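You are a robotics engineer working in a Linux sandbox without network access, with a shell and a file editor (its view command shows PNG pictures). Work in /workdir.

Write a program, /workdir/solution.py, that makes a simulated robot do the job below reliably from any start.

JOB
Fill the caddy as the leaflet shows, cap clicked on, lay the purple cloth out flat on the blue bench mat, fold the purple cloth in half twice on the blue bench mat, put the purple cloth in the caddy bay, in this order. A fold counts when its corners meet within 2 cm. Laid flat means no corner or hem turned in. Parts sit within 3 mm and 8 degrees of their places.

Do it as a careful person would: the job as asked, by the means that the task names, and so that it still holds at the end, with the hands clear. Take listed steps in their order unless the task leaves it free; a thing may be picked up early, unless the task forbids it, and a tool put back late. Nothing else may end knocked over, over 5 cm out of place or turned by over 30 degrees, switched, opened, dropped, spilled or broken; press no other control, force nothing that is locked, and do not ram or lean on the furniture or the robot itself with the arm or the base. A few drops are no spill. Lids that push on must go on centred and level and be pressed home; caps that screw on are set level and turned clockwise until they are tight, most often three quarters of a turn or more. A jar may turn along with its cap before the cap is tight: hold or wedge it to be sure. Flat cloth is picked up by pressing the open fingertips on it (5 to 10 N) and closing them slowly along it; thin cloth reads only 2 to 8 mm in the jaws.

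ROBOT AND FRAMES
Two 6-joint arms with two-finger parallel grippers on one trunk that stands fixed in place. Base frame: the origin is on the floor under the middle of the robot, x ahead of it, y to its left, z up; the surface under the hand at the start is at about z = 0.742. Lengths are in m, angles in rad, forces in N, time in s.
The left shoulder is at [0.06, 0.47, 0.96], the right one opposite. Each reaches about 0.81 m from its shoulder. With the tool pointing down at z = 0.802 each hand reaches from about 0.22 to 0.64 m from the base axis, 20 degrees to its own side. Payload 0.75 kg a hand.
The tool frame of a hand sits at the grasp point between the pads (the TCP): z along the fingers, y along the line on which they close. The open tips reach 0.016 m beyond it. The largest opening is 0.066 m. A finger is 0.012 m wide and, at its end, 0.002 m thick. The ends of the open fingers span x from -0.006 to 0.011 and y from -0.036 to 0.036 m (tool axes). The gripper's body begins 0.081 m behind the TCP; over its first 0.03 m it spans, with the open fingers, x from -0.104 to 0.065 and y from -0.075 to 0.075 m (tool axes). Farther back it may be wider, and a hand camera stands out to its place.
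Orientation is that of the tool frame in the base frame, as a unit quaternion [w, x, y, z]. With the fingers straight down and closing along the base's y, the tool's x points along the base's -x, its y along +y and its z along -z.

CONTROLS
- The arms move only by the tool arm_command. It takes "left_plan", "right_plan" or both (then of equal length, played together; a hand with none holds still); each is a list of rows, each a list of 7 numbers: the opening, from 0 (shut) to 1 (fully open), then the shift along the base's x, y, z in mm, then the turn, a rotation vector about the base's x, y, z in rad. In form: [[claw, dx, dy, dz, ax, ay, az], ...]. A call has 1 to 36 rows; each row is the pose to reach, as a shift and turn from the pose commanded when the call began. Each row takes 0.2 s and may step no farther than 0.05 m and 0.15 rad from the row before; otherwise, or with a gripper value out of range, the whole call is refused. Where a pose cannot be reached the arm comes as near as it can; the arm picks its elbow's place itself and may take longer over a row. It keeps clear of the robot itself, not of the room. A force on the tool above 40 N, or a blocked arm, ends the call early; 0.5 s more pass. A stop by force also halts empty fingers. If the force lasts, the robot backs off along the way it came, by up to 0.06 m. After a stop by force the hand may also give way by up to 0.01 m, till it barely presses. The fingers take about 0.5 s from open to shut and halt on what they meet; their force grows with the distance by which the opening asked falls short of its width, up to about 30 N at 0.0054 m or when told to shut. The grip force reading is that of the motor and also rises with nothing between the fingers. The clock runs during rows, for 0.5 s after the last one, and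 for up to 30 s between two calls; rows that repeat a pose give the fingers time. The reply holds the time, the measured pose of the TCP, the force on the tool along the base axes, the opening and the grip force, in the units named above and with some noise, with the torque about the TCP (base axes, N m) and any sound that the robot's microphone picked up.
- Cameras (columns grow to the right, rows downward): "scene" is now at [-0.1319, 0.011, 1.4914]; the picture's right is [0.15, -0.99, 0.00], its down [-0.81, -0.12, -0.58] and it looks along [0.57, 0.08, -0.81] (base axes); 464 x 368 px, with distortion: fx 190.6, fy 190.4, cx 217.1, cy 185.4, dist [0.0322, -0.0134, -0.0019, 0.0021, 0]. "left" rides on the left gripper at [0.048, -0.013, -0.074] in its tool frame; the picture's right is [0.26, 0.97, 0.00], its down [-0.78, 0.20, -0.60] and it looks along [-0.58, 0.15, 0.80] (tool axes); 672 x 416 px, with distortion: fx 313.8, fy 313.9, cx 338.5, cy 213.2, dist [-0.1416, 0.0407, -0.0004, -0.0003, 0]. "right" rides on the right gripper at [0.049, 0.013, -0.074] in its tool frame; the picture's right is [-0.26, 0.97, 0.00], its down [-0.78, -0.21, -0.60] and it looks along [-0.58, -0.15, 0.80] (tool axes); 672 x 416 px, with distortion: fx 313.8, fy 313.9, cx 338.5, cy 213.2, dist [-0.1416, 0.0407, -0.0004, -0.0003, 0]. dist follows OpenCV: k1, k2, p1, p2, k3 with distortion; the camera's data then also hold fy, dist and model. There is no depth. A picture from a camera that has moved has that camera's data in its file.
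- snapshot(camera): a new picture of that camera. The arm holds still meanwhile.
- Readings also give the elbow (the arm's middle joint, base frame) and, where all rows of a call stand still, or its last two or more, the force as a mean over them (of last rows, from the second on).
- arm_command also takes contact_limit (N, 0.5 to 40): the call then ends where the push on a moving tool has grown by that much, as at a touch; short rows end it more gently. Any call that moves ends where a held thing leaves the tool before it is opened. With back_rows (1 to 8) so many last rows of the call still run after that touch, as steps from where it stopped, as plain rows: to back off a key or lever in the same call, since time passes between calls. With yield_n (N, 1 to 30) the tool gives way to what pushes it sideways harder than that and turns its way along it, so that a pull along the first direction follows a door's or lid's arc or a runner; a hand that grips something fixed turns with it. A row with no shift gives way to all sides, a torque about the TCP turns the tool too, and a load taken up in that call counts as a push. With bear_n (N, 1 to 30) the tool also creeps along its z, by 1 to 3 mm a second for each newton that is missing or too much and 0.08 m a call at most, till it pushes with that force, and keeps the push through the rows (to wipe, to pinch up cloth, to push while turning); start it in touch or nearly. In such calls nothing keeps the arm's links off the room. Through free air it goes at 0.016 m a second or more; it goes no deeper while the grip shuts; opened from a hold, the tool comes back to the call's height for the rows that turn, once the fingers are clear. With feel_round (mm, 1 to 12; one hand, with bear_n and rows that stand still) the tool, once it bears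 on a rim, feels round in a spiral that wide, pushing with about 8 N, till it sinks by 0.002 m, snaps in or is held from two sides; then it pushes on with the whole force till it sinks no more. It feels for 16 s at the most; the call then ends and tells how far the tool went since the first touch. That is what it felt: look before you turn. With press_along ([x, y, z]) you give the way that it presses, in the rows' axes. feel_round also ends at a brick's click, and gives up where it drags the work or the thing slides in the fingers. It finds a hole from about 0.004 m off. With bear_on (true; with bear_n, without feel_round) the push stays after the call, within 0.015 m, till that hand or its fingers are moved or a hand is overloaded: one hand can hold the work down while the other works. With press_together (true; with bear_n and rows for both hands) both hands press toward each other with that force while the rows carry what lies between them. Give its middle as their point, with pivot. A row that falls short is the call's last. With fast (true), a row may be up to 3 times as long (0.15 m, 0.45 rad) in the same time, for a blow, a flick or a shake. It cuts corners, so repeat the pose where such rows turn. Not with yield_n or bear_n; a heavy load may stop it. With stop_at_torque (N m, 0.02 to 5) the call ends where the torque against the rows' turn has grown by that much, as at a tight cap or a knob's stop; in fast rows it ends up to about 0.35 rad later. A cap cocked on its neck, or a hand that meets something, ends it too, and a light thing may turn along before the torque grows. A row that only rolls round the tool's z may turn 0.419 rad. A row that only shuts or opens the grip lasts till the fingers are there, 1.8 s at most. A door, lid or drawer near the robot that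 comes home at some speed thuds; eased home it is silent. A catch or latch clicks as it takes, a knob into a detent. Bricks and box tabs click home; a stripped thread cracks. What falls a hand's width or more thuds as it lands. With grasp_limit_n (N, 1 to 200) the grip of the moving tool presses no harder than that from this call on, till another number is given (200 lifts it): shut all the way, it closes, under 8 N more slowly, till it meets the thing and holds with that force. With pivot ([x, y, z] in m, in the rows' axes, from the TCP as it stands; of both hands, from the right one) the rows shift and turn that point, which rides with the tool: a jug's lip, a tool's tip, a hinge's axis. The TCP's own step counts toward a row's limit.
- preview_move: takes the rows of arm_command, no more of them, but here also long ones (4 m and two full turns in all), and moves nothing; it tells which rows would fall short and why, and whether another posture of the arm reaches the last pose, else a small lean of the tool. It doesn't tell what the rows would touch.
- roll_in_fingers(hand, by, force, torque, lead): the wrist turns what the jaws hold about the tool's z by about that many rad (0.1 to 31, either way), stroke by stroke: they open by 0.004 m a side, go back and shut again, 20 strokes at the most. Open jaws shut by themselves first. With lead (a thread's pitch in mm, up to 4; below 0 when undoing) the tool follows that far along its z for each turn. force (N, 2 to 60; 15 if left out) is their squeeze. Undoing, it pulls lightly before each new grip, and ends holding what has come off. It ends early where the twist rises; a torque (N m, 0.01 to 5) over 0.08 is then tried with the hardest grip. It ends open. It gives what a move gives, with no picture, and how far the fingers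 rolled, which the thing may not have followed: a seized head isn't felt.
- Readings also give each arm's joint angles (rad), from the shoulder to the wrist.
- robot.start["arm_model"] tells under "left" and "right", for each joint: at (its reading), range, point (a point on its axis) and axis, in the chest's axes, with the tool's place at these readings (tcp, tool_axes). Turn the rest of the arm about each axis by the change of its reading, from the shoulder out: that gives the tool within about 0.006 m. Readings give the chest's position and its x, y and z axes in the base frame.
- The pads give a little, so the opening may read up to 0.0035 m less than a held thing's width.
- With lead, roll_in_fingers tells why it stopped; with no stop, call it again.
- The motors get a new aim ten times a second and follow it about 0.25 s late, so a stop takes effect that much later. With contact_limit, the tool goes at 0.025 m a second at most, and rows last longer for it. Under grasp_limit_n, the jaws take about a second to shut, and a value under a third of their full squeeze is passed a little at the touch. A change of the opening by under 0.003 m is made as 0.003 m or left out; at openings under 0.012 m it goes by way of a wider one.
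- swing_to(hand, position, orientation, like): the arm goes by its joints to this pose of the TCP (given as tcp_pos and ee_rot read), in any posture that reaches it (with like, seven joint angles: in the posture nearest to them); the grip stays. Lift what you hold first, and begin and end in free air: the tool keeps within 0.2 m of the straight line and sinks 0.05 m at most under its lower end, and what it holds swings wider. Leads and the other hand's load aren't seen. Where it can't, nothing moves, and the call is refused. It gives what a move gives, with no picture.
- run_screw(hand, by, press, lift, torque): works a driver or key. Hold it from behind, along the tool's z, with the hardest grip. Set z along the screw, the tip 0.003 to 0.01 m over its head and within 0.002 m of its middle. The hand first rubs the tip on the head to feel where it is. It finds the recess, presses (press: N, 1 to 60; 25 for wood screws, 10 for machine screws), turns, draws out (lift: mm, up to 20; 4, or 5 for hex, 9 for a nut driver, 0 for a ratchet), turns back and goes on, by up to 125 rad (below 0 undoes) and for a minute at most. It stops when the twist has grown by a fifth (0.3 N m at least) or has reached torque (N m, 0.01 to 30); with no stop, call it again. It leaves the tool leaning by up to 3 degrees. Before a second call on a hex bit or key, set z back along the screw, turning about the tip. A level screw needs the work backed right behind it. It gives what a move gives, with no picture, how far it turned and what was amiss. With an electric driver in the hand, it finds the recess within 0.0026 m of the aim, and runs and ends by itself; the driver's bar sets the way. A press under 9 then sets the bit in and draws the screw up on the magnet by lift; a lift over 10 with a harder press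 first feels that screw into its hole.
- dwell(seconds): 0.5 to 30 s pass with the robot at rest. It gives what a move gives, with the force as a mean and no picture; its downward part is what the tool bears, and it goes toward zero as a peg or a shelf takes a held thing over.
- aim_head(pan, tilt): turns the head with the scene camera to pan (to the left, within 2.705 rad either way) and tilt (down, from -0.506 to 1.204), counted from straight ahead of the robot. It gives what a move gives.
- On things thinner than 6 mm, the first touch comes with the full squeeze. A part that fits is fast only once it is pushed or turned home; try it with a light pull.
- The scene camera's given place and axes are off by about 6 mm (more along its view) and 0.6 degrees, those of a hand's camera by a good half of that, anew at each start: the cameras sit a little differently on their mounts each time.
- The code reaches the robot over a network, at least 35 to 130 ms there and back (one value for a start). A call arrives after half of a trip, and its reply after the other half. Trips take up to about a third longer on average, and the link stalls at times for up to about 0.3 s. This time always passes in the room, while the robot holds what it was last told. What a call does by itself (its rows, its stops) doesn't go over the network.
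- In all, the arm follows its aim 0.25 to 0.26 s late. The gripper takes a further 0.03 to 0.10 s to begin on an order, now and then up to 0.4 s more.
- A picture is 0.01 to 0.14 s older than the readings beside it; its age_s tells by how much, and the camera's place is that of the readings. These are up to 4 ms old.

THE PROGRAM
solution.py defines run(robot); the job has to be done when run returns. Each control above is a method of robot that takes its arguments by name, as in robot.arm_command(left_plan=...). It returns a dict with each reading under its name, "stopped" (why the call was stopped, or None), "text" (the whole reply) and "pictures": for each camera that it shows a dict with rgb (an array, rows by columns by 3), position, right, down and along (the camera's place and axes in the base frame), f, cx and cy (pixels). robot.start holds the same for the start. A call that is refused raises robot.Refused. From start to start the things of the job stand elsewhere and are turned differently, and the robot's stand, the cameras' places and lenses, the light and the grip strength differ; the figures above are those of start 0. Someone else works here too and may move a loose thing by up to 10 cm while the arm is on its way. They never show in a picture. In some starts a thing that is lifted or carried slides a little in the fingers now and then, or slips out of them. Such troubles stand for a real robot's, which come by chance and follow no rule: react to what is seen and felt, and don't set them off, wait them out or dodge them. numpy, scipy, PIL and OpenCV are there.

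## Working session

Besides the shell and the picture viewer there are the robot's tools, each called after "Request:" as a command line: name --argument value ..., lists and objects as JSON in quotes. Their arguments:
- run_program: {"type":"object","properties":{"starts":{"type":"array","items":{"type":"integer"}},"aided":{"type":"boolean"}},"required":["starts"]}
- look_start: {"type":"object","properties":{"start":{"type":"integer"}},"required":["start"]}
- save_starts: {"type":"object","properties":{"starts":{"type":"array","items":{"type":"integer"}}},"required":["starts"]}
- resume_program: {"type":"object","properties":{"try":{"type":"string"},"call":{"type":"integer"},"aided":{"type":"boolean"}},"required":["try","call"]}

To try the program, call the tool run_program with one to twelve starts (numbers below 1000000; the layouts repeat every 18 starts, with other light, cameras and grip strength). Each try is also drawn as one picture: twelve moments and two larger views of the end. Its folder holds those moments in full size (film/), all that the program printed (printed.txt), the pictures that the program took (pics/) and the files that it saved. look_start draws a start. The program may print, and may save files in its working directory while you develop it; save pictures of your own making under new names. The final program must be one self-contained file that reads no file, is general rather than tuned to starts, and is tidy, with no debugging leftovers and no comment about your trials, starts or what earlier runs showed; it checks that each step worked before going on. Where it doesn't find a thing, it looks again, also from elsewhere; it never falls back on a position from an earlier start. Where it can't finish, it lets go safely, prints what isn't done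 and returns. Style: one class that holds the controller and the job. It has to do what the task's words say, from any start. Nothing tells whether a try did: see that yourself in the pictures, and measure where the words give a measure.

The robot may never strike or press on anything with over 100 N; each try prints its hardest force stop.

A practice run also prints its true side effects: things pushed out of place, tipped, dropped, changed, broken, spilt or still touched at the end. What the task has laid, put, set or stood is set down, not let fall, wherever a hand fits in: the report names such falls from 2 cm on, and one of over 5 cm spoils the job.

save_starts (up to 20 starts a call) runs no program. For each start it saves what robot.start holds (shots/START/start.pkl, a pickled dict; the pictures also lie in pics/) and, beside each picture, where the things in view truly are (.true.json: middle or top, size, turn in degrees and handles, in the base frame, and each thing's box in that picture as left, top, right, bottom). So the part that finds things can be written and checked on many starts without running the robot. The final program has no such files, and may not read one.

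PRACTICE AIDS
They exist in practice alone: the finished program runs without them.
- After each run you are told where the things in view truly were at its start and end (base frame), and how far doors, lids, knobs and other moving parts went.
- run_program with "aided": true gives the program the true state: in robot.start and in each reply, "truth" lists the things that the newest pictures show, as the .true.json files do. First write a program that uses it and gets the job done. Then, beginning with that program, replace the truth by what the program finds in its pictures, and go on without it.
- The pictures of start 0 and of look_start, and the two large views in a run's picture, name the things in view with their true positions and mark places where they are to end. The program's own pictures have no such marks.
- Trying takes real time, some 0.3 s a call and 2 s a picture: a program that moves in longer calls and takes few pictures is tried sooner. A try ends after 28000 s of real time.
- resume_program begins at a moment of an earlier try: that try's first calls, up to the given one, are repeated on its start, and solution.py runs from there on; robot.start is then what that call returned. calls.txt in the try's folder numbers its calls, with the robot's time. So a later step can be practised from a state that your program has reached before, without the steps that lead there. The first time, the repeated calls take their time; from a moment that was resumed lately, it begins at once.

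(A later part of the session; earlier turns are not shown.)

View /workdir/pics/a.png

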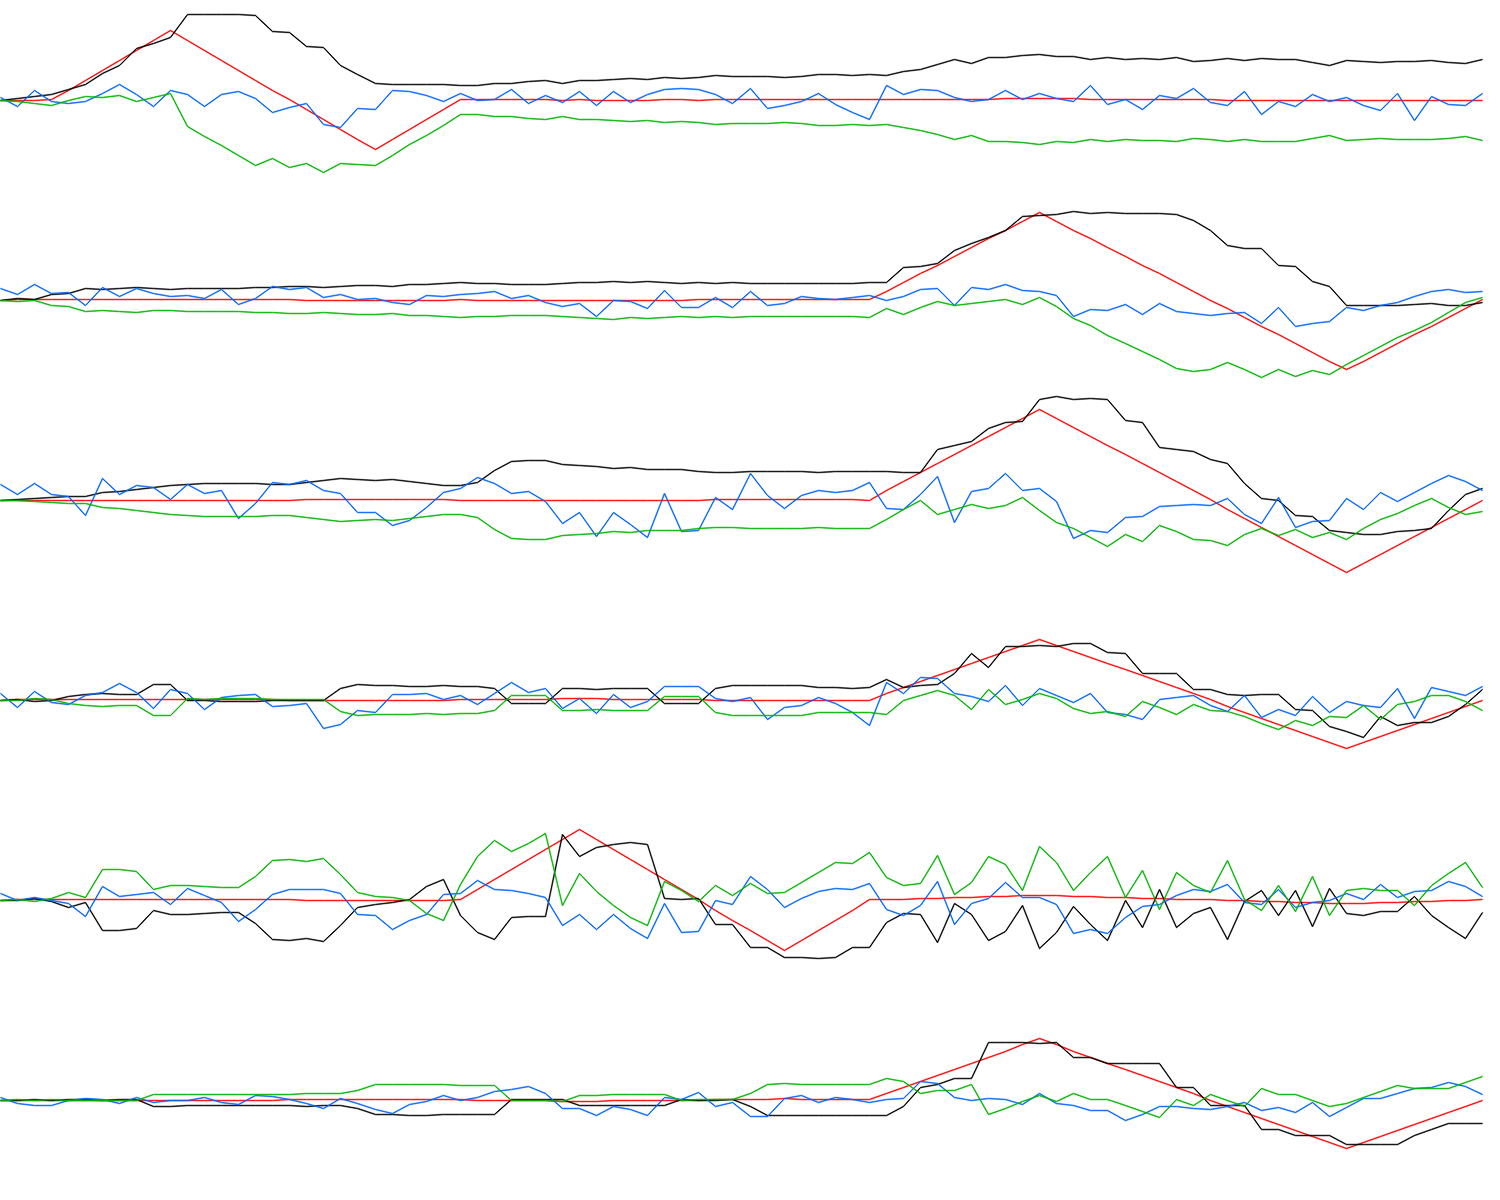

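```bash
cd /workdir; ls; ls src dev runs; wc -l src/*.py; cat dev/mk.sh; cat dev/rec.py
```

```text
__pycache__
dev
log.txt
pics
runs
shots
solution.py
src
start0
dev:
ba1.py
ba2.py
base.py
bav.pkl
cal1.py
cal2.py
cal3.py
cal4.py
cal5.py
cal6.py
col1.py
e1.py
e2.py
e3.py
e4.py
e5.py
e6.py
finger.pkl
fr1.py
id1.py
id2.py
kin.py
lay.py
mk.sh
off.py
poses.pkl
pv.pkl
rec.py
t1.py
t2.py
t3.py
t4.py
t5.py
t6.py
t7.py
t8.py
view.py

runs:
002_start16
003_start16
004_start10
004_start16
004_start3
005_start12
006_start0
006_start14
007_start0
007_start14
007_start16
008_start14

src:
10_geom.py
20_vision.py
40_robot.py
50_parts.py
  194 src/10_geom.py
  264 src/20_vision.py
  306 src/40_robot.py
  181 src/50_parts.py
  945 total
#!/bin/sh
cd /workdir; cat src/*.py dev/rec.py dev/$1.py > solution.py; python3 -m py_compile solution.py && echo built

# ---- development harness
import pickle, time, builtins
np.set_printoptions(precision=4,suppress=True,linewidth=200)
_f=open('log.txt','w')
def print(*a,**k): builtins.print(*a,**k,file=_f,flush=True)
class Rec:
    def __init__(s,robot):
        s.robot=robot; s.start=robot.start; s.Refused=robot.Refused; s.log=[]; s.truth={}; s.job=None; s.keep('start',{},robot.start)
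    def keep(s,name,kw,r):
        for t in r.get('truth') or []: s.truth[t['name']]=t
        r=dict(r)
        if 'pictures' in r: r['pictures']={c:dict(p,rgb=cv2.imencode('.png',np.ascontiguousarray(p['rgb'][...,::-1]))[1].tobytes()) for c,p in r['pictures'].items()}
        if s.job is not None: r['state']=pickle.dumps({k:v for k,v in vars(s.job).items() if k not in('robot','reading')})
        s.log.append((name,kw,r))
    def __getattr__(s,name):
        def f(**kw):
            t=time.time(); r=getattr(s.robot,name)(**kw); r['wall']=time.time()-t
            s.keep(name,kw,r)
            if 'clock' in r:
                keys=('clock','left_','right_','chest','head pan')
                extra=' | '.join(l for l in r['text'].split('\n') if not l.startswith(keys) and 'joints allow' not in l)
                hs=[h for h in SIDES if h+'_plan' in kw]
                print(f"  #{len(s.log)-1} t={r['clock']} {name}",*[f"{h[0]} n={len(kw[h+'_plan'])} p={r[h+'_tcp_pos']} F={r[h+'_contact_force']} gap={r[h+'_finger_gap']} gf={r[h+'_finger_force']}" for h in hs],{k:v for k,v in kw.items() if not k.endswith('_plan')} or '',f"w={r['wall']:.1f}",extra[:300])
            else: print(f"  #{len(s.log)-1} {name} {kw if name=='snapshot' else ''}")
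            return r
        return f
    def save(s): pickle.dump(s.log,open('log.pkl','wb'))
def run(robot):
    r=Rec(robot)
    try: main(r)
    except Exception:
        import traceback; traceback.print_exc(file=_f); builtins.print(traceback.format_exc()[-600:])
    finally: r.save()
```

```bash
cd /workdir; cat src/10_geom.py src/20_vision.py
```

```text
"""Fill the cleaning caddy, then spread the purple cloth, fold it twice and stow it."""
from types import SimpleNamespace

import cv2
import numpy as np
from scipy.ndimage import gaussian_filter1d, map_coordinates
from scipy.spatial import cKDTree
from scipy.spatial.transform import Rotation

SIDES = ("left", "right")
UP = np.array([0.0, 0.0, 1.0])

# The bench and its things (m). The caddy's x axis points from its bay to its sockets.
BENCH = 0.742
MAT_HALF = np.array([0.29, 0.34])
CADDY_HALF = np.array([0.135, 0.100])
RIM_HEIGHT, DIVIDER_HEIGHT, FOAM_HEIGHT, FLOOR_HEIGHT = 0.030, 0.029, 0.0278, 0.004
FOAM_NEAR, FOAM_FAR, FOAM_SIDE = 0.0674, 0.1325, 0.0975
SOCKETS = {"bottle": (0.1001, 0.060, 0.0157), "tube": (0.1001, 0.0, 0.0117), "brush": (0.1001, -0.060, 0.0087)}
PROFILES = {  # From the foot up: radius and height in mm, and the colour of the surface that begins there.
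    "bottle": [(15, 0, "azure"), (15, 27.6, "light"), (15.4, 27.7, "light"), (15.4, 66, "azure"), (15, 66.1, "azure"),
               (15, 70.2, "azure"), (9.6, 74.4, "light"), (9.6, 86.5, "light"), (6, 86.8, "light"), (6, 98, "light")],
    "tube": [(11, 0, "light"), (11, 31.5, "light"), (11.4, 31.6, "light"), (11.4, 62.2, "light"), (11, 62.3, "light"),
             (11, 71.9, "green"), (12, 72, "green"), (12, 84, "green")],
    "brush": [(8, 0, "orange"), (8, 60, "orange"), (6.4, 65.8, "light"), (6.1, 76, "dark"), (9, 95.6, "dark"),
              (7, 103, "dark")],
    "cap": [(12.5, 0, "light"), (12.5, 28, "light")],
}
GRIP_HEIGHTS = {"bottle": 0.058, "tube": 0.060, "brush": 0.056, "cap": 0.023}
CAP_SEAT, STAND_OFF = 0.073, 0.075
LEAFLET_HALF, LEAFLET_TOP, LEAFLET_FOOT = 0.21, np.array([0.134, 0.0, 0.265]), 0.193

# The robot.
JOINTS = [0, 1, 3, 4, 5, 6]
DEAD_BAND = np.array([0.003, 0.011, 0.010, 0.003, 0.004, 0.003])
OPENING = 0.066
FINGER_EDGE = np.array([[13.1, 11.8, -8.0], [8.3, 0.5, 16.8], [-1.6, 0.1, 15.6], [-17.7, 4.4, -30.0]]) / 1000
FINGER_BULK = np.array([[8.3, 2.5, 16.8], [8.3, 0, 16.8], [-1.6, 0, 15.6], [-1.6, 2.5, 15.6], [-25, 6, -50],
                        [16, 5, -50], [15, 19, -21], [15, 40, -30], [15, 50, -48], [-22, 50, -48]]) / 1000
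ARM_ERRORS = np.r_[0.025, 0.02, 0.025, 0.06, 0.04, 0.06, 0.04, 0.05, 0.04, [0.0015] * 3, [0.004] * 3]
POSE_NOISE = np.r_[[0.0012] * 3, [0.004] * 3]


class Trouble(Exception):
    """A step could not be done."""


# ---------------------------------------------------------------- geometry

def unit(vectors):
    vectors = np.asarray(vectors, float)
    return vectors / np.maximum(np.linalg.norm(vectors, axis=-1, keepdims=True), 1e-12)


def bearing(angles):
    """Level unit vectors at these headings."""
    angles = np.asarray(angles, float)
    return np.stack([np.cos(angles), np.sin(angles), 0 * angles], -1)


def turn(vector):
    """The rotation matrix of a rotation vector."""
    return cv2.Rodrigues(np.array(vector, float))[0]


def frame(position=(0, 0, 0), axes=np.eye(3)):
    pose = np.eye(4)
    pose[:3, :3], pose[:3, 3] = axes, position
    return pose


def flat_frame(place):
    """The frame of a thing that stands on the bench at (x, y, yaw)."""
    return frame((place[0], place[1], BENCH), turn(UP * place[2]))


def carry(pose, points):
    return np.asarray(points, float) @ pose[:3, :3].T + pose[:3, 3]


def nudge(pose, change):
    """Shift a pose, and turn it about its own origin, both along the base's axes."""
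    return frame(pose[:3, 3] + change[:3], turn(change[3:]) @ pose[:3, :3])


def shifted(pose, shift):
    return frame(pose[:3, 3] + shift, pose[:3, :3])


def difference(start, end):
    """The change that nudges one pose to another."""
    return np.r_[end[:3, 3] - start[:3, 3], Rotation.from_matrix(end[:3, :3] @ start[:3, :3].T).as_rotvec()]


def tool_pose(position, heading=0.0, lean=0.0, roll=0.0):
    """Fingers down and leaning out towards a heading, then rolled about their own axis."""
    return frame(position, turn(UP * heading) @ turn((0, -lean, 0)) @ turn(UP * roll) @ np.diag([-1.0, 1.0, -1.0]))


def slopes(function, at, step=1e-5):
    """A function's value, and its derivatives along the last axis."""
    value = function(at)
    return value, np.stack([(function(at + step * axis) - value) / step for axis in np.eye(len(at))], -1)


def chain(arm, angles):
    """The tool's pose and the arm's Jacobian at these joint angles."""
    pose, points, axes = np.eye(4), [], []
    for point, axis, angle in zip(arm.points, arm.axes, angles - arm.home):
        points.append(carry(pose, point))
        axes.append(pose[:3, :3] @ axis)
        swing = turn(axis * angle)
        pose = pose @ frame(point - swing @ point, swing)
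    pose = pose @ arm.home_pose
    return pose, np.vstack([np.cross(axes, pose[:3, 3] - np.array(points)).T, np.transpose(axes)])


def bent_chain(arm, angles, errors):
    """The tool's pose with the joints' offsets, their sag under the arm's weight and the hand's own offset."""
    true_angles = angles + errors[:6]
    true_angles[[1, 2, 4]] -= errors[6:9] * chain(arm, angles)[1][2, [1, 2, 4]]
    pose, jacobian = chain(arm, true_angles)
    return pose @ nudge(np.eye(4), errors[9:]), jacobian


def joint_angles(arm, pose, guess, errors=np.zeros(15)):
    """The angles that bring the tool nearest to a pose, and by how much they miss it."""
    angles = np.array(guess, float)
    for _ in range(40):
        reached, jacobian = bent_chain(arm, angles, errors)
        miss = difference(reached, pose)
        if np.abs(miss).max() < 2e-5:
            break
        step = np.linalg.solve(jacobian.T @ jacobian + 1e-4 * np.eye(6), jacobian.T @ miss)
        angles = np.clip(angles + step * min(1.0, 0.3 / max(np.abs(step).max(), 1e-9)), *arm.limits.T)
    return angles, np.linalg.norm(miss[:3]) + 0.1 * np.linalg.norm(miss[3:])



def lattice(corner, *sides, spacing=0.01):
    """Points that fill a line, a parallelogram or a block, from one corner and the sides that meet there."""
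    points = np.array([corner], float)
    for side in np.array(sides, float):
        steps = np.linspace(0, 1, int(np.linalg.norm(side) / spacing) + 2)
        points = (points[:, None] + steps[:, None] * side).reshape(-1, 3)
    return points


def hand_points(gap):
    """Points on the fingers, the gripper's body and its camera, in the tool's frame."""
    pieces = [lattice((-0.104, -0.078, z), (0.169, 0, 0), (0, 0.156, 0), spacing=0.014) for z in (-0.081, -0.11)]
    pieces.append(lattice((0.03, -0.035, -0.08), (0.04, 0, 0), (0, 0.07, 0), (0, 0, 0.015), spacing=0.016))
    for share in np.linspace(0, 1, 11):
        section = lattice((-0.004 - 0.026 * share, gap / 2, 0.016 - 0.097 * share), (0.013 + 0.035 * share, 0, 0),
                          (0, 0.003 + 0.04 * share, 0), spacing=0.014)
        pieces += [section, section * (1, -1, 1)]
    return np.vstack(pieces)


def leaflet_points():
    """Points on the leaflet's easel, in the frame of its lower front edge."""
    corner, across = np.array([0, -LEAFLET_HALF, 0]), np.array([0, 2 * LEAFLET_HALF, 0])
    back = LEAFLET_TOP - (LEAFLET_FOOT, 0, 0)
    ends = [lattice(corner + end + share * LEAFLET_TOP, ((1 - share) * LEAFLET_FOOT, 0, 0))
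            for end in (0, across) for share in np.linspace(0, 1, 27)]
    return np.vstack([lattice(corner, across, LEAFLET_TOP), lattice(corner + (LEAFLET_FOOT, 0, 0), across, back), *ends])


def caddy_points():
    """Points on the caddy's rim and its foam block."""
    rim = [lattice((*start, RIM_HEIGHT), (*(end - start), 0), spacing=0.006)
           for start, end, _ in rectangle_sides(-CADDY_HALF, CADDY_HALF)]
    foam = lattice((FOAM_NEAR - 0.003, -FOAM_SIDE, DIVIDER_HEIGHT), (FOAM_FAR - FOAM_NEAR, 0, 0), (0, 2 * FOAM_SIDE, 0))
    return np.vstack([*rim, foam])


def profile_of(name):
    """A part's radii, heights and colours."""
    radii, heights, colours = zip(*PROFILES[name])
    return np.array(radii) / 1000, np.array(heights) / 1000, colours


def part_points(name):
    """Points on a part's surface."""
    radii, heights, _ = profile_of(name)
    levels = np.r_[heights, np.arange(0, heights[-1], 0.008)]
    rings = np.interp(levels, heights, radii)[:, None, None] * bearing(np.arange(12) * np.pi / 6)
    return (rings + levels[:, None, None] * UP).reshape(-1, 3)


def rectangle_sides(low, high):
    """A rectangle's sides, anticlockwise, with their outward normals."""
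    corners = np.array([high, (low[0], high[1]), low, (high[0], low[1])])
    return zip(corners, np.roll(corners, -1, 0), np.array([(0, 1), (-1, 0), (0, -1), (1, 0)]))

# ---------------------------------------------------------------- pictures

def project(view, points, pose=None):
    """The pixels of points; those beside or behind the camera land far outside the picture."""
    pose = view.pose if pose is None else pose
    local = (np.asarray(points, float) - pose[:3, 3]) @ pose[:3, :3]
    flat = local[..., :2] / np.maximum(local[..., 2:], 1e-4)
    flat = flat * np.minimum(1.0, 2.2 / np.maximum(np.linalg.norm(flat, axis=-1, keepdims=True), 1e-9))
    x, y = flat[..., 0], flat[..., 1]
    k1, k2, p1, p2, k3 = view.distortion
    r2 = x * x + y * y
    radial = 1 + r2 * (k1 + r2 * (k2 + r2 * k3))
    bent = np.stack([x * radial + 2 * p1 * x * y + p2 * (r2 + 2 * x * x),
                     y * radial + 2 * p2 * x * y + p1 * (r2 + 2 * y * y)], -1)
    return bent * view.focal + view.centre


def sample(image, pixels):
    """An image's values between its pixels, zero outside."""
    flat = pixels.reshape(-1, 2).astype(np.float32)
    grid = np.pad(flat, ((0, 256 - len(flat) % 256), (0, 0))).reshape(-1, 256, 2)
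    values = cv2.remap(image, grid, None, cv2.INTER_LINEAR, borderValue=0).reshape((-1,) + image.shape[2:])
    return values[:len(flat)].reshape(pixels.shape[:-1] + image.shape[2:])


def ramp(values, low, high):
    return np.clip((values - low) / (high - low), 0, 1)


def colour_maps(rgb):
    """How much each pixel looks like each of the job's colours, from 0 to 1."""
    red, green, blue = np.moveaxis(np.log(rgb + 8), -1, 0)
    value = rgb.max(-1)
    cool, leafy = blue - red, green - (red + blue) / 2
    on_mat = (cool > 0.48) & (np.abs(leafy + 0.025) < 0.095) & (value > 45)
    if on_mat.mean() > 0.01:
        value = value * 118 / np.median(value[on_mat])
    grey = ramp(np.abs(cool), 0.42, 0.28) * ramp(np.abs(leafy), 0.16, 0.09)
    return {
        "mat": ramp(cool, 0.33, 0.48) * ramp(leafy, -0.20, -0.12) * ramp(leafy, 0.14, 0.07) * ramp(value, 30, 45),
        "purple": ramp(leafy, -0.10, -0.18) * ramp(blue - green, 0.15, 0.3) * ramp(red - green, -0.12, -0.02),
        "azure": ramp(cool, 0.6, 0.85) * ramp(leafy, 0.05, 0.13),
        "green": ramp(leafy, 0.2, 0.35) * ramp(green - blue, 0.1, 0.25),
        "orange": ramp(-cool, 0.55, 0.85) * ramp(green - blue, 0.15, 0.35),
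        "light": grey * ramp(value, 65, 95),
        "dark": grey * ramp(value, 105, 80),
    }


def segment(start, end, spacing, trim=0.0):
    """Points along an edge, and its direction at each."""
    start, end = np.array(start, float), np.array(end, float)
    length = np.linalg.norm(end - start)
    shares = np.linspace(trim / length, 1 - trim / length, max(int(length / spacing), 2))
    return start + shares[:, None] * (end - start), np.tile(unit(end - start), (len(shares), 1))


def join_edges(pieces):
    """One outline from (points, directions, colour) pieces; the colour lies on the left of each direction."""
    return SimpleNamespace(points=np.vstack([piece[0] for piece in pieces]),
                           directions=np.vstack([piece[1] for piece in pieces]),
                           colours=np.concatenate([[piece[2]] * len(piece[0]) for piece in pieces]))


def mat_edges():
    return join_edges([(*segment((*start, 0), (*end, 0), 0.015, 0.02), "mat")
                       for start, end, _ in rectangle_sides(-MAT_HALF, MAT_HALF)])


def caddy_edges(eye):
    """The caddy's outline and that of its foam block, as seen from a point in its frame."""
    pieces = []
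    for start, end, outward in rectangle_sides(-CADDY_HALF, CADDY_HALF):
        height = 0.0 if (eye[:2] - start) @ outward > 0 else RIM_HEIGHT
        pieces.append((*segment((*end, height), (*start, height), 0.007, 0.012), "mat"))
    for start, end, outward in rectangle_sides((FOAM_NEAR, -FOAM_SIDE), (FOAM_FAR, FOAM_SIDE)):
        wall = DIVIDER_HEIGHT if outward[0] < 0 else RIM_HEIGHT
        height = wall if (eye[:2] - start) @ outward > 0 else FOAM_HEIGHT
        pieces.append((*segment((*start, height), (*end, height), 0.006, 0.007), "dark"))
    for x, y, radius in SOCKETS.values():
        radial = bearing(np.arange(16) * np.pi / 8)
        pieces.append((radial * radius + (x, y, FOAM_HEIGHT), np.cross(radial, UP), "dark"))
    return join_edges(pieces)


def leaflet_edges():
    left, right = np.array([0, LEAFLET_HALF, 0.002]), np.array([0, -LEAFLET_HALF, 0.002])
    corners = [right, right + LEAFLET_TOP, left + LEAFLET_TOP, left]
    return join_edges([(*segment(right, left, 0.012, 0.01), "mat")]
                      + [(*segment(*corners[index:index + 2], 0.015, 0.01), "light") for index in range(3)])


def part_edges(name, eye):
    """The rings and flanks of a part that show from a point in its frame."""
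    radii, heights, colours = profile_of(name)
    ring = bearing(np.arange(24) * np.pi / 12)
    pieces = [(ring * radius + UP * height, np.cross(UP, ring), colour)
              for radius, height, colour in zip(radii, heights, colours)]
    for index in np.flatnonzero(np.diff(heights) > 0.004):
        ends = slice(index, index + 2)
        taper = (radii[index + 1] - radii[index]) / (heights[index + 1] - heights[index])
        touch = (radii[index] + taper * (eye[2] - heights[index])) / np.hypot(*eye[:2])
        for side in (1, -1) if abs(touch) < 1 else ():
            flank = radii[ends, None] * bearing(np.arctan2(eye[1], eye[0]) + side * np.arccos(touch))
            points, directions = segment(*flank + heights[ends, None] * UP, 0.003, 0.0015)
            pieces.append((points, directions * side, colours[index]))
    edges = join_edges(pieces)
    rays = edges.points[:, None] + unit(eye - edges.points)[:, None] * np.arange(0.001, 0.1, 0.001)[:, None]
    girth = np.interp(rays[..., 2], heights, radii, left=0, right=0)
    shown = np.all(np.linalg.norm(rays[..., :2], axis=-1) > girth - 0.0002, 1)
    return SimpleNamespace(**{key: values[shown] for key, values in vars(edges).items()})


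def finger_edges(gap):
    """The fingers' outline in the tool's frame."""
    corners, pieces = FINGER_EDGE + (0, gap / 2, 0), []
    for side in (1, -1):
        for index, spacing in enumerate((0.002, 0.0025, 0.0025)):
            points, directions = segment(*corners[index:index + 2] * (1, side, 1), spacing, 0.002)
            pieces.append((points, directions * side, "dark"))
    return join_edges(pieces)


def finger_mask(view, mount, gap, margin):
    """1 where a hand camera sees past its own fingers."""
    hidden = np.zeros(view.rgb.shape[:2], np.uint8)
    for side in (1, -1):
        corners = (FINGER_BULK + (0, gap / 2, 0)) * (1, side, 1)
        shares = np.linspace(0, 1, 9)[:, None, None, None]
        points = (corners[:, None] * shares + corners[None] * (1 - shares)).reshape(-1, 3)
        cv2.fillConvexPoly(hidden, cv2.convexHull(project(view, points, mount).astype(np.int32)), 1)
    return 1 - cv2.dilate(hidden, np.ones((2 * margin + 1,) * 2, np.uint8)).astype(np.float32)


def edge_profiles(view, pixels, normals, colours, reach):
    """How strongly the picture shows each edge at offsets along its normal, which points to its colour."""
    offsets = np.arange(-reach - 2.5, reach + 2.51, 0.5)
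    lines = pixels[:, None] + normals[:, None] * offsets[:, None]
    rgb, clear = sample(view.rgb, lines), sample(view.clear, lines)
    step = np.linalg.norm(rgb[:, 6:-4] - rgb[:, 4:-6], axis=-1)
    gate = np.zeros(lines.shape[:2], np.float32)
    for colour in set(colours):
        gate[colours == colour] = sample(view.maps[colour], lines[colours == colour])
    gate[colours == "mat", 10:] *= sample(view.maps["light"], lines)[colours == "mat", :-10]
    return offsets[5:-5], step, gate[:, 10:] * (np.minimum(clear[:, 10:], clear[:, :-10]) > 0.99)


def fit_edges(view, place, colours, spread, noise=1.0):
    """Fit parameters of a known spread so that an outline lies on the picture's edges.

    place(parameters) gives the pixels of the outline's points and of points just ahead of them.
    """
    weights, random = np.linalg.inv(spread), np.random.default_rng(0)
    scale, found = np.linalg.cholesky(spread), np.zeros(len(spread))

    def linearised():
        pixels, ahead = place(found)
        along = unit(ahead - pixels)
        normals = np.c_[along[:, 1], -along[:, 0]]
        return pixels, normals, np.einsum("ni,nij->nj", normals, slopes(lambda x: place(x)[0], found)[1])

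    pixels, normals, gains = linearised()
    in_view = sample(view.clear, pixels) > 0.5
    doubt = np.percentile(np.linalg.norm(gains @ scale, axis=1)[in_view], 80) if in_view.any() else 0.0
    share = 1.0
    while doubt * share > 1.5:
        offsets, step, gate = edge_profiles(view, pixels, normals, colours, np.ceil(3.5 * doubt * share))
        blur = max(doubt * share * 0.3, 1.5)
        votes = np.tanh(gaussian_filter1d(np.tanh(step / 25) ** 2 * gate, blur, axis=1) * blur)
        tries = random.standard_normal((3000, len(found))) @ scale.T * share * random.uniform(0, 1.4, (3000, 1))
        index = np.clip(np.rint((tries @ gains.T - offsets[0]) * 2).astype(int), 0, len(offsets) - 1)
        cost = np.einsum("ni,ij,nj->n", found + tries, weights, found + tries)
        found = found + tries[np.argmax(votes[np.arange(len(pixels)), index].sum(1) - 0.15 * cost)]
        pixels, normals, gains = linearised()
        share *= 0.4
    for reach in (4, 3, 2):
        offsets, step, gate = edge_profiles(view, pixels, normals, colours, reach)
        rows = np.arange(len(pixels))
        peak = np.clip(np.argmax(step * gate * np.exp(-(offsets / reach) ** 2 / 2), 1), 1, len(offsets) - 2)
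        before, top, after = step[rows, peak - 1], step[rows, peak], step[rows, peak + 1]
        misses = offsets[peak] + np.clip((before - after) / np.minimum(before - 2 * top + after, -1e-6), -2, 2) / 4
        trust = ramp(top, 5, 14) * (gate[rows, peak] > 0.4) * (top >= 0.9 * np.maximum(before, after))
        change = np.zeros(len(found))
        for _ in range(6):
            heed = trust / (1 + ((misses - gains @ change) / (0.3 * reach)) ** 2) ** 2
            information = weights + gains.T @ (gains * heed[:, None]) / noise ** 2
            change = np.linalg.solve(information, gains.T @ (heed * misses) / noise ** 2 - weights @ found)
        found = found + change
        pixels, normals, gains = linearised()
    return SimpleNamespace(found=found, spread=np.linalg.inv(information), heed=heed, pixels=pixels,
                           in_view=sample(view.clear, pixels) > 0.5)


def outline_pixels(view, edges, pose, camera=None):
    return (project(view, carry(pose, edges.points), camera),
            project(view, carry(pose, edges.points + 1e-4 * edges.directions), camera))


def ground_grid(low, high, cell, height=BENCH):
    """Points on a level plane; rows go along x, columns along y."""
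    x, y = np.meshgrid(np.arange(low[0], high[0], cell), np.arange(low[1], high[1], cell), indexing="ij")
    return np.stack([x, y, np.full_like(x, height)], -1)


def best_placement(view, patches, yaws, height=BENCH):
    """Where on the bench a pattern of (low, high, {colour: weight}) rectangles fits best."""
    cell = 0.005
    grid = ground_grid((0.1, -0.9), (1.0, 0.7), cell, height)
    pixels = project(view, grid)
    radius = int(max(np.linalg.norm(corner) for patch in patches for corner in patch[:2]) / cell) + 1
    offsets = ground_grid((-radius * cell,) * 2, ((radius + 0.5) * cell,) * 2, cell, 0.0)
    best = (-np.inf, None)
    for yaw in yaws:
        local, score = (offsets @ turn(UP * yaw))[..., :2], 0.0
        for colour in {colour for patch in patches for colour in patch[2]}:
            kernel = sum(weights.get(colour, 0) * np.all((local >= low) & (local <= high), -1)
                         for low, high, weights in patches)
            score = score + cv2.filter2D(sample(view.maps[colour] * view.clear, pixels), -1,
                                         kernel.astype(np.float32), borderType=cv2.BORDER_CONSTANT)
        if score.max() > best[0]:
            best = score.max(), np.r_[grid[np.unravel_index(score.argmax(), score.shape)][:2], yaw]
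    return best[1]



def hide(view, points, margin=2):
    """A copy of a view that does not see through the hull of these points."""
    hidden = np.zeros(view.clear.shape, np.uint8)
    cv2.fillConvexPoly(hidden, cv2.convexHull(project(view, points).astype(np.int32)), 1)
    hidden = cv2.dilate(hidden, np.ones((2 * margin + 1,) * 2, np.uint8))
    return SimpleNamespace(**{**vars(view), "clear": view.clear * (1 - hidden)})


def part_likeness(views, name, feet, axes):
    """How much the pictures look like a part with its foot and axis at each of these places, up to 1."""
    radii, heights, colours = profile_of(name)
    levels = np.linspace(0.004, heights[-1] - 0.004, max(int(heights[-1] / 0.012), 3))
    total, seen = 0.0, 0.0
    for view in views:
        across = unit(np.cross(axes, view.pose[:3, 3] - feet))
        front = np.cross(across, axes)
        top, gap = feet + heights[-1] * axes, 0.005
        probes = [(colours[0], feet + radii[0] * front + [[gap * axes], [-gap * axes]]),
                  (colours[-1], top + [[-gap * axes], [(gap * axes - radii[-1] * front)]])]
        for level in levels:
            radius, centre = np.interp(level, heights, radii), feet + level * axes
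            for side in (across, -across):
                probes.append((colours[np.searchsorted(heights, level) - 1],
                               centre + [[radius * (0.6 * side + 0.8 * front)], [(radius + gap) * side]]))
        for colour, points in probes:
            pixels = project(view, points[:, 0])
            (inside, outside), clear = sample(view.maps[colour], pixels), sample(view.clear, pixels).min(0)
            total, seen = total + clear * inside * (1 - 0.7 * outside), seen + clear
    return total / (seen + 0.3 * len(probes))


def fit_part(view, name, pose, spread):
    """Correct a part's pose by its outline; the spread is along and about its own axes."""
    edges = part_edges(name, carry(np.linalg.inv(pose), view.pose[:3, 3]))
    fit = fit_edges(view, lambda change: outline_pixels(view, edges, pose @ nudge(np.eye(4), np.r_[change, 0])),
                    edges.colours, np.diag(spread) ** 2)
    fit.pose, fit.support = pose @ nudge(np.eye(4), np.r_[fit.found, 0]), fit.heed.sum() / max(fit.in_view.sum(), 40)
    return fit
```

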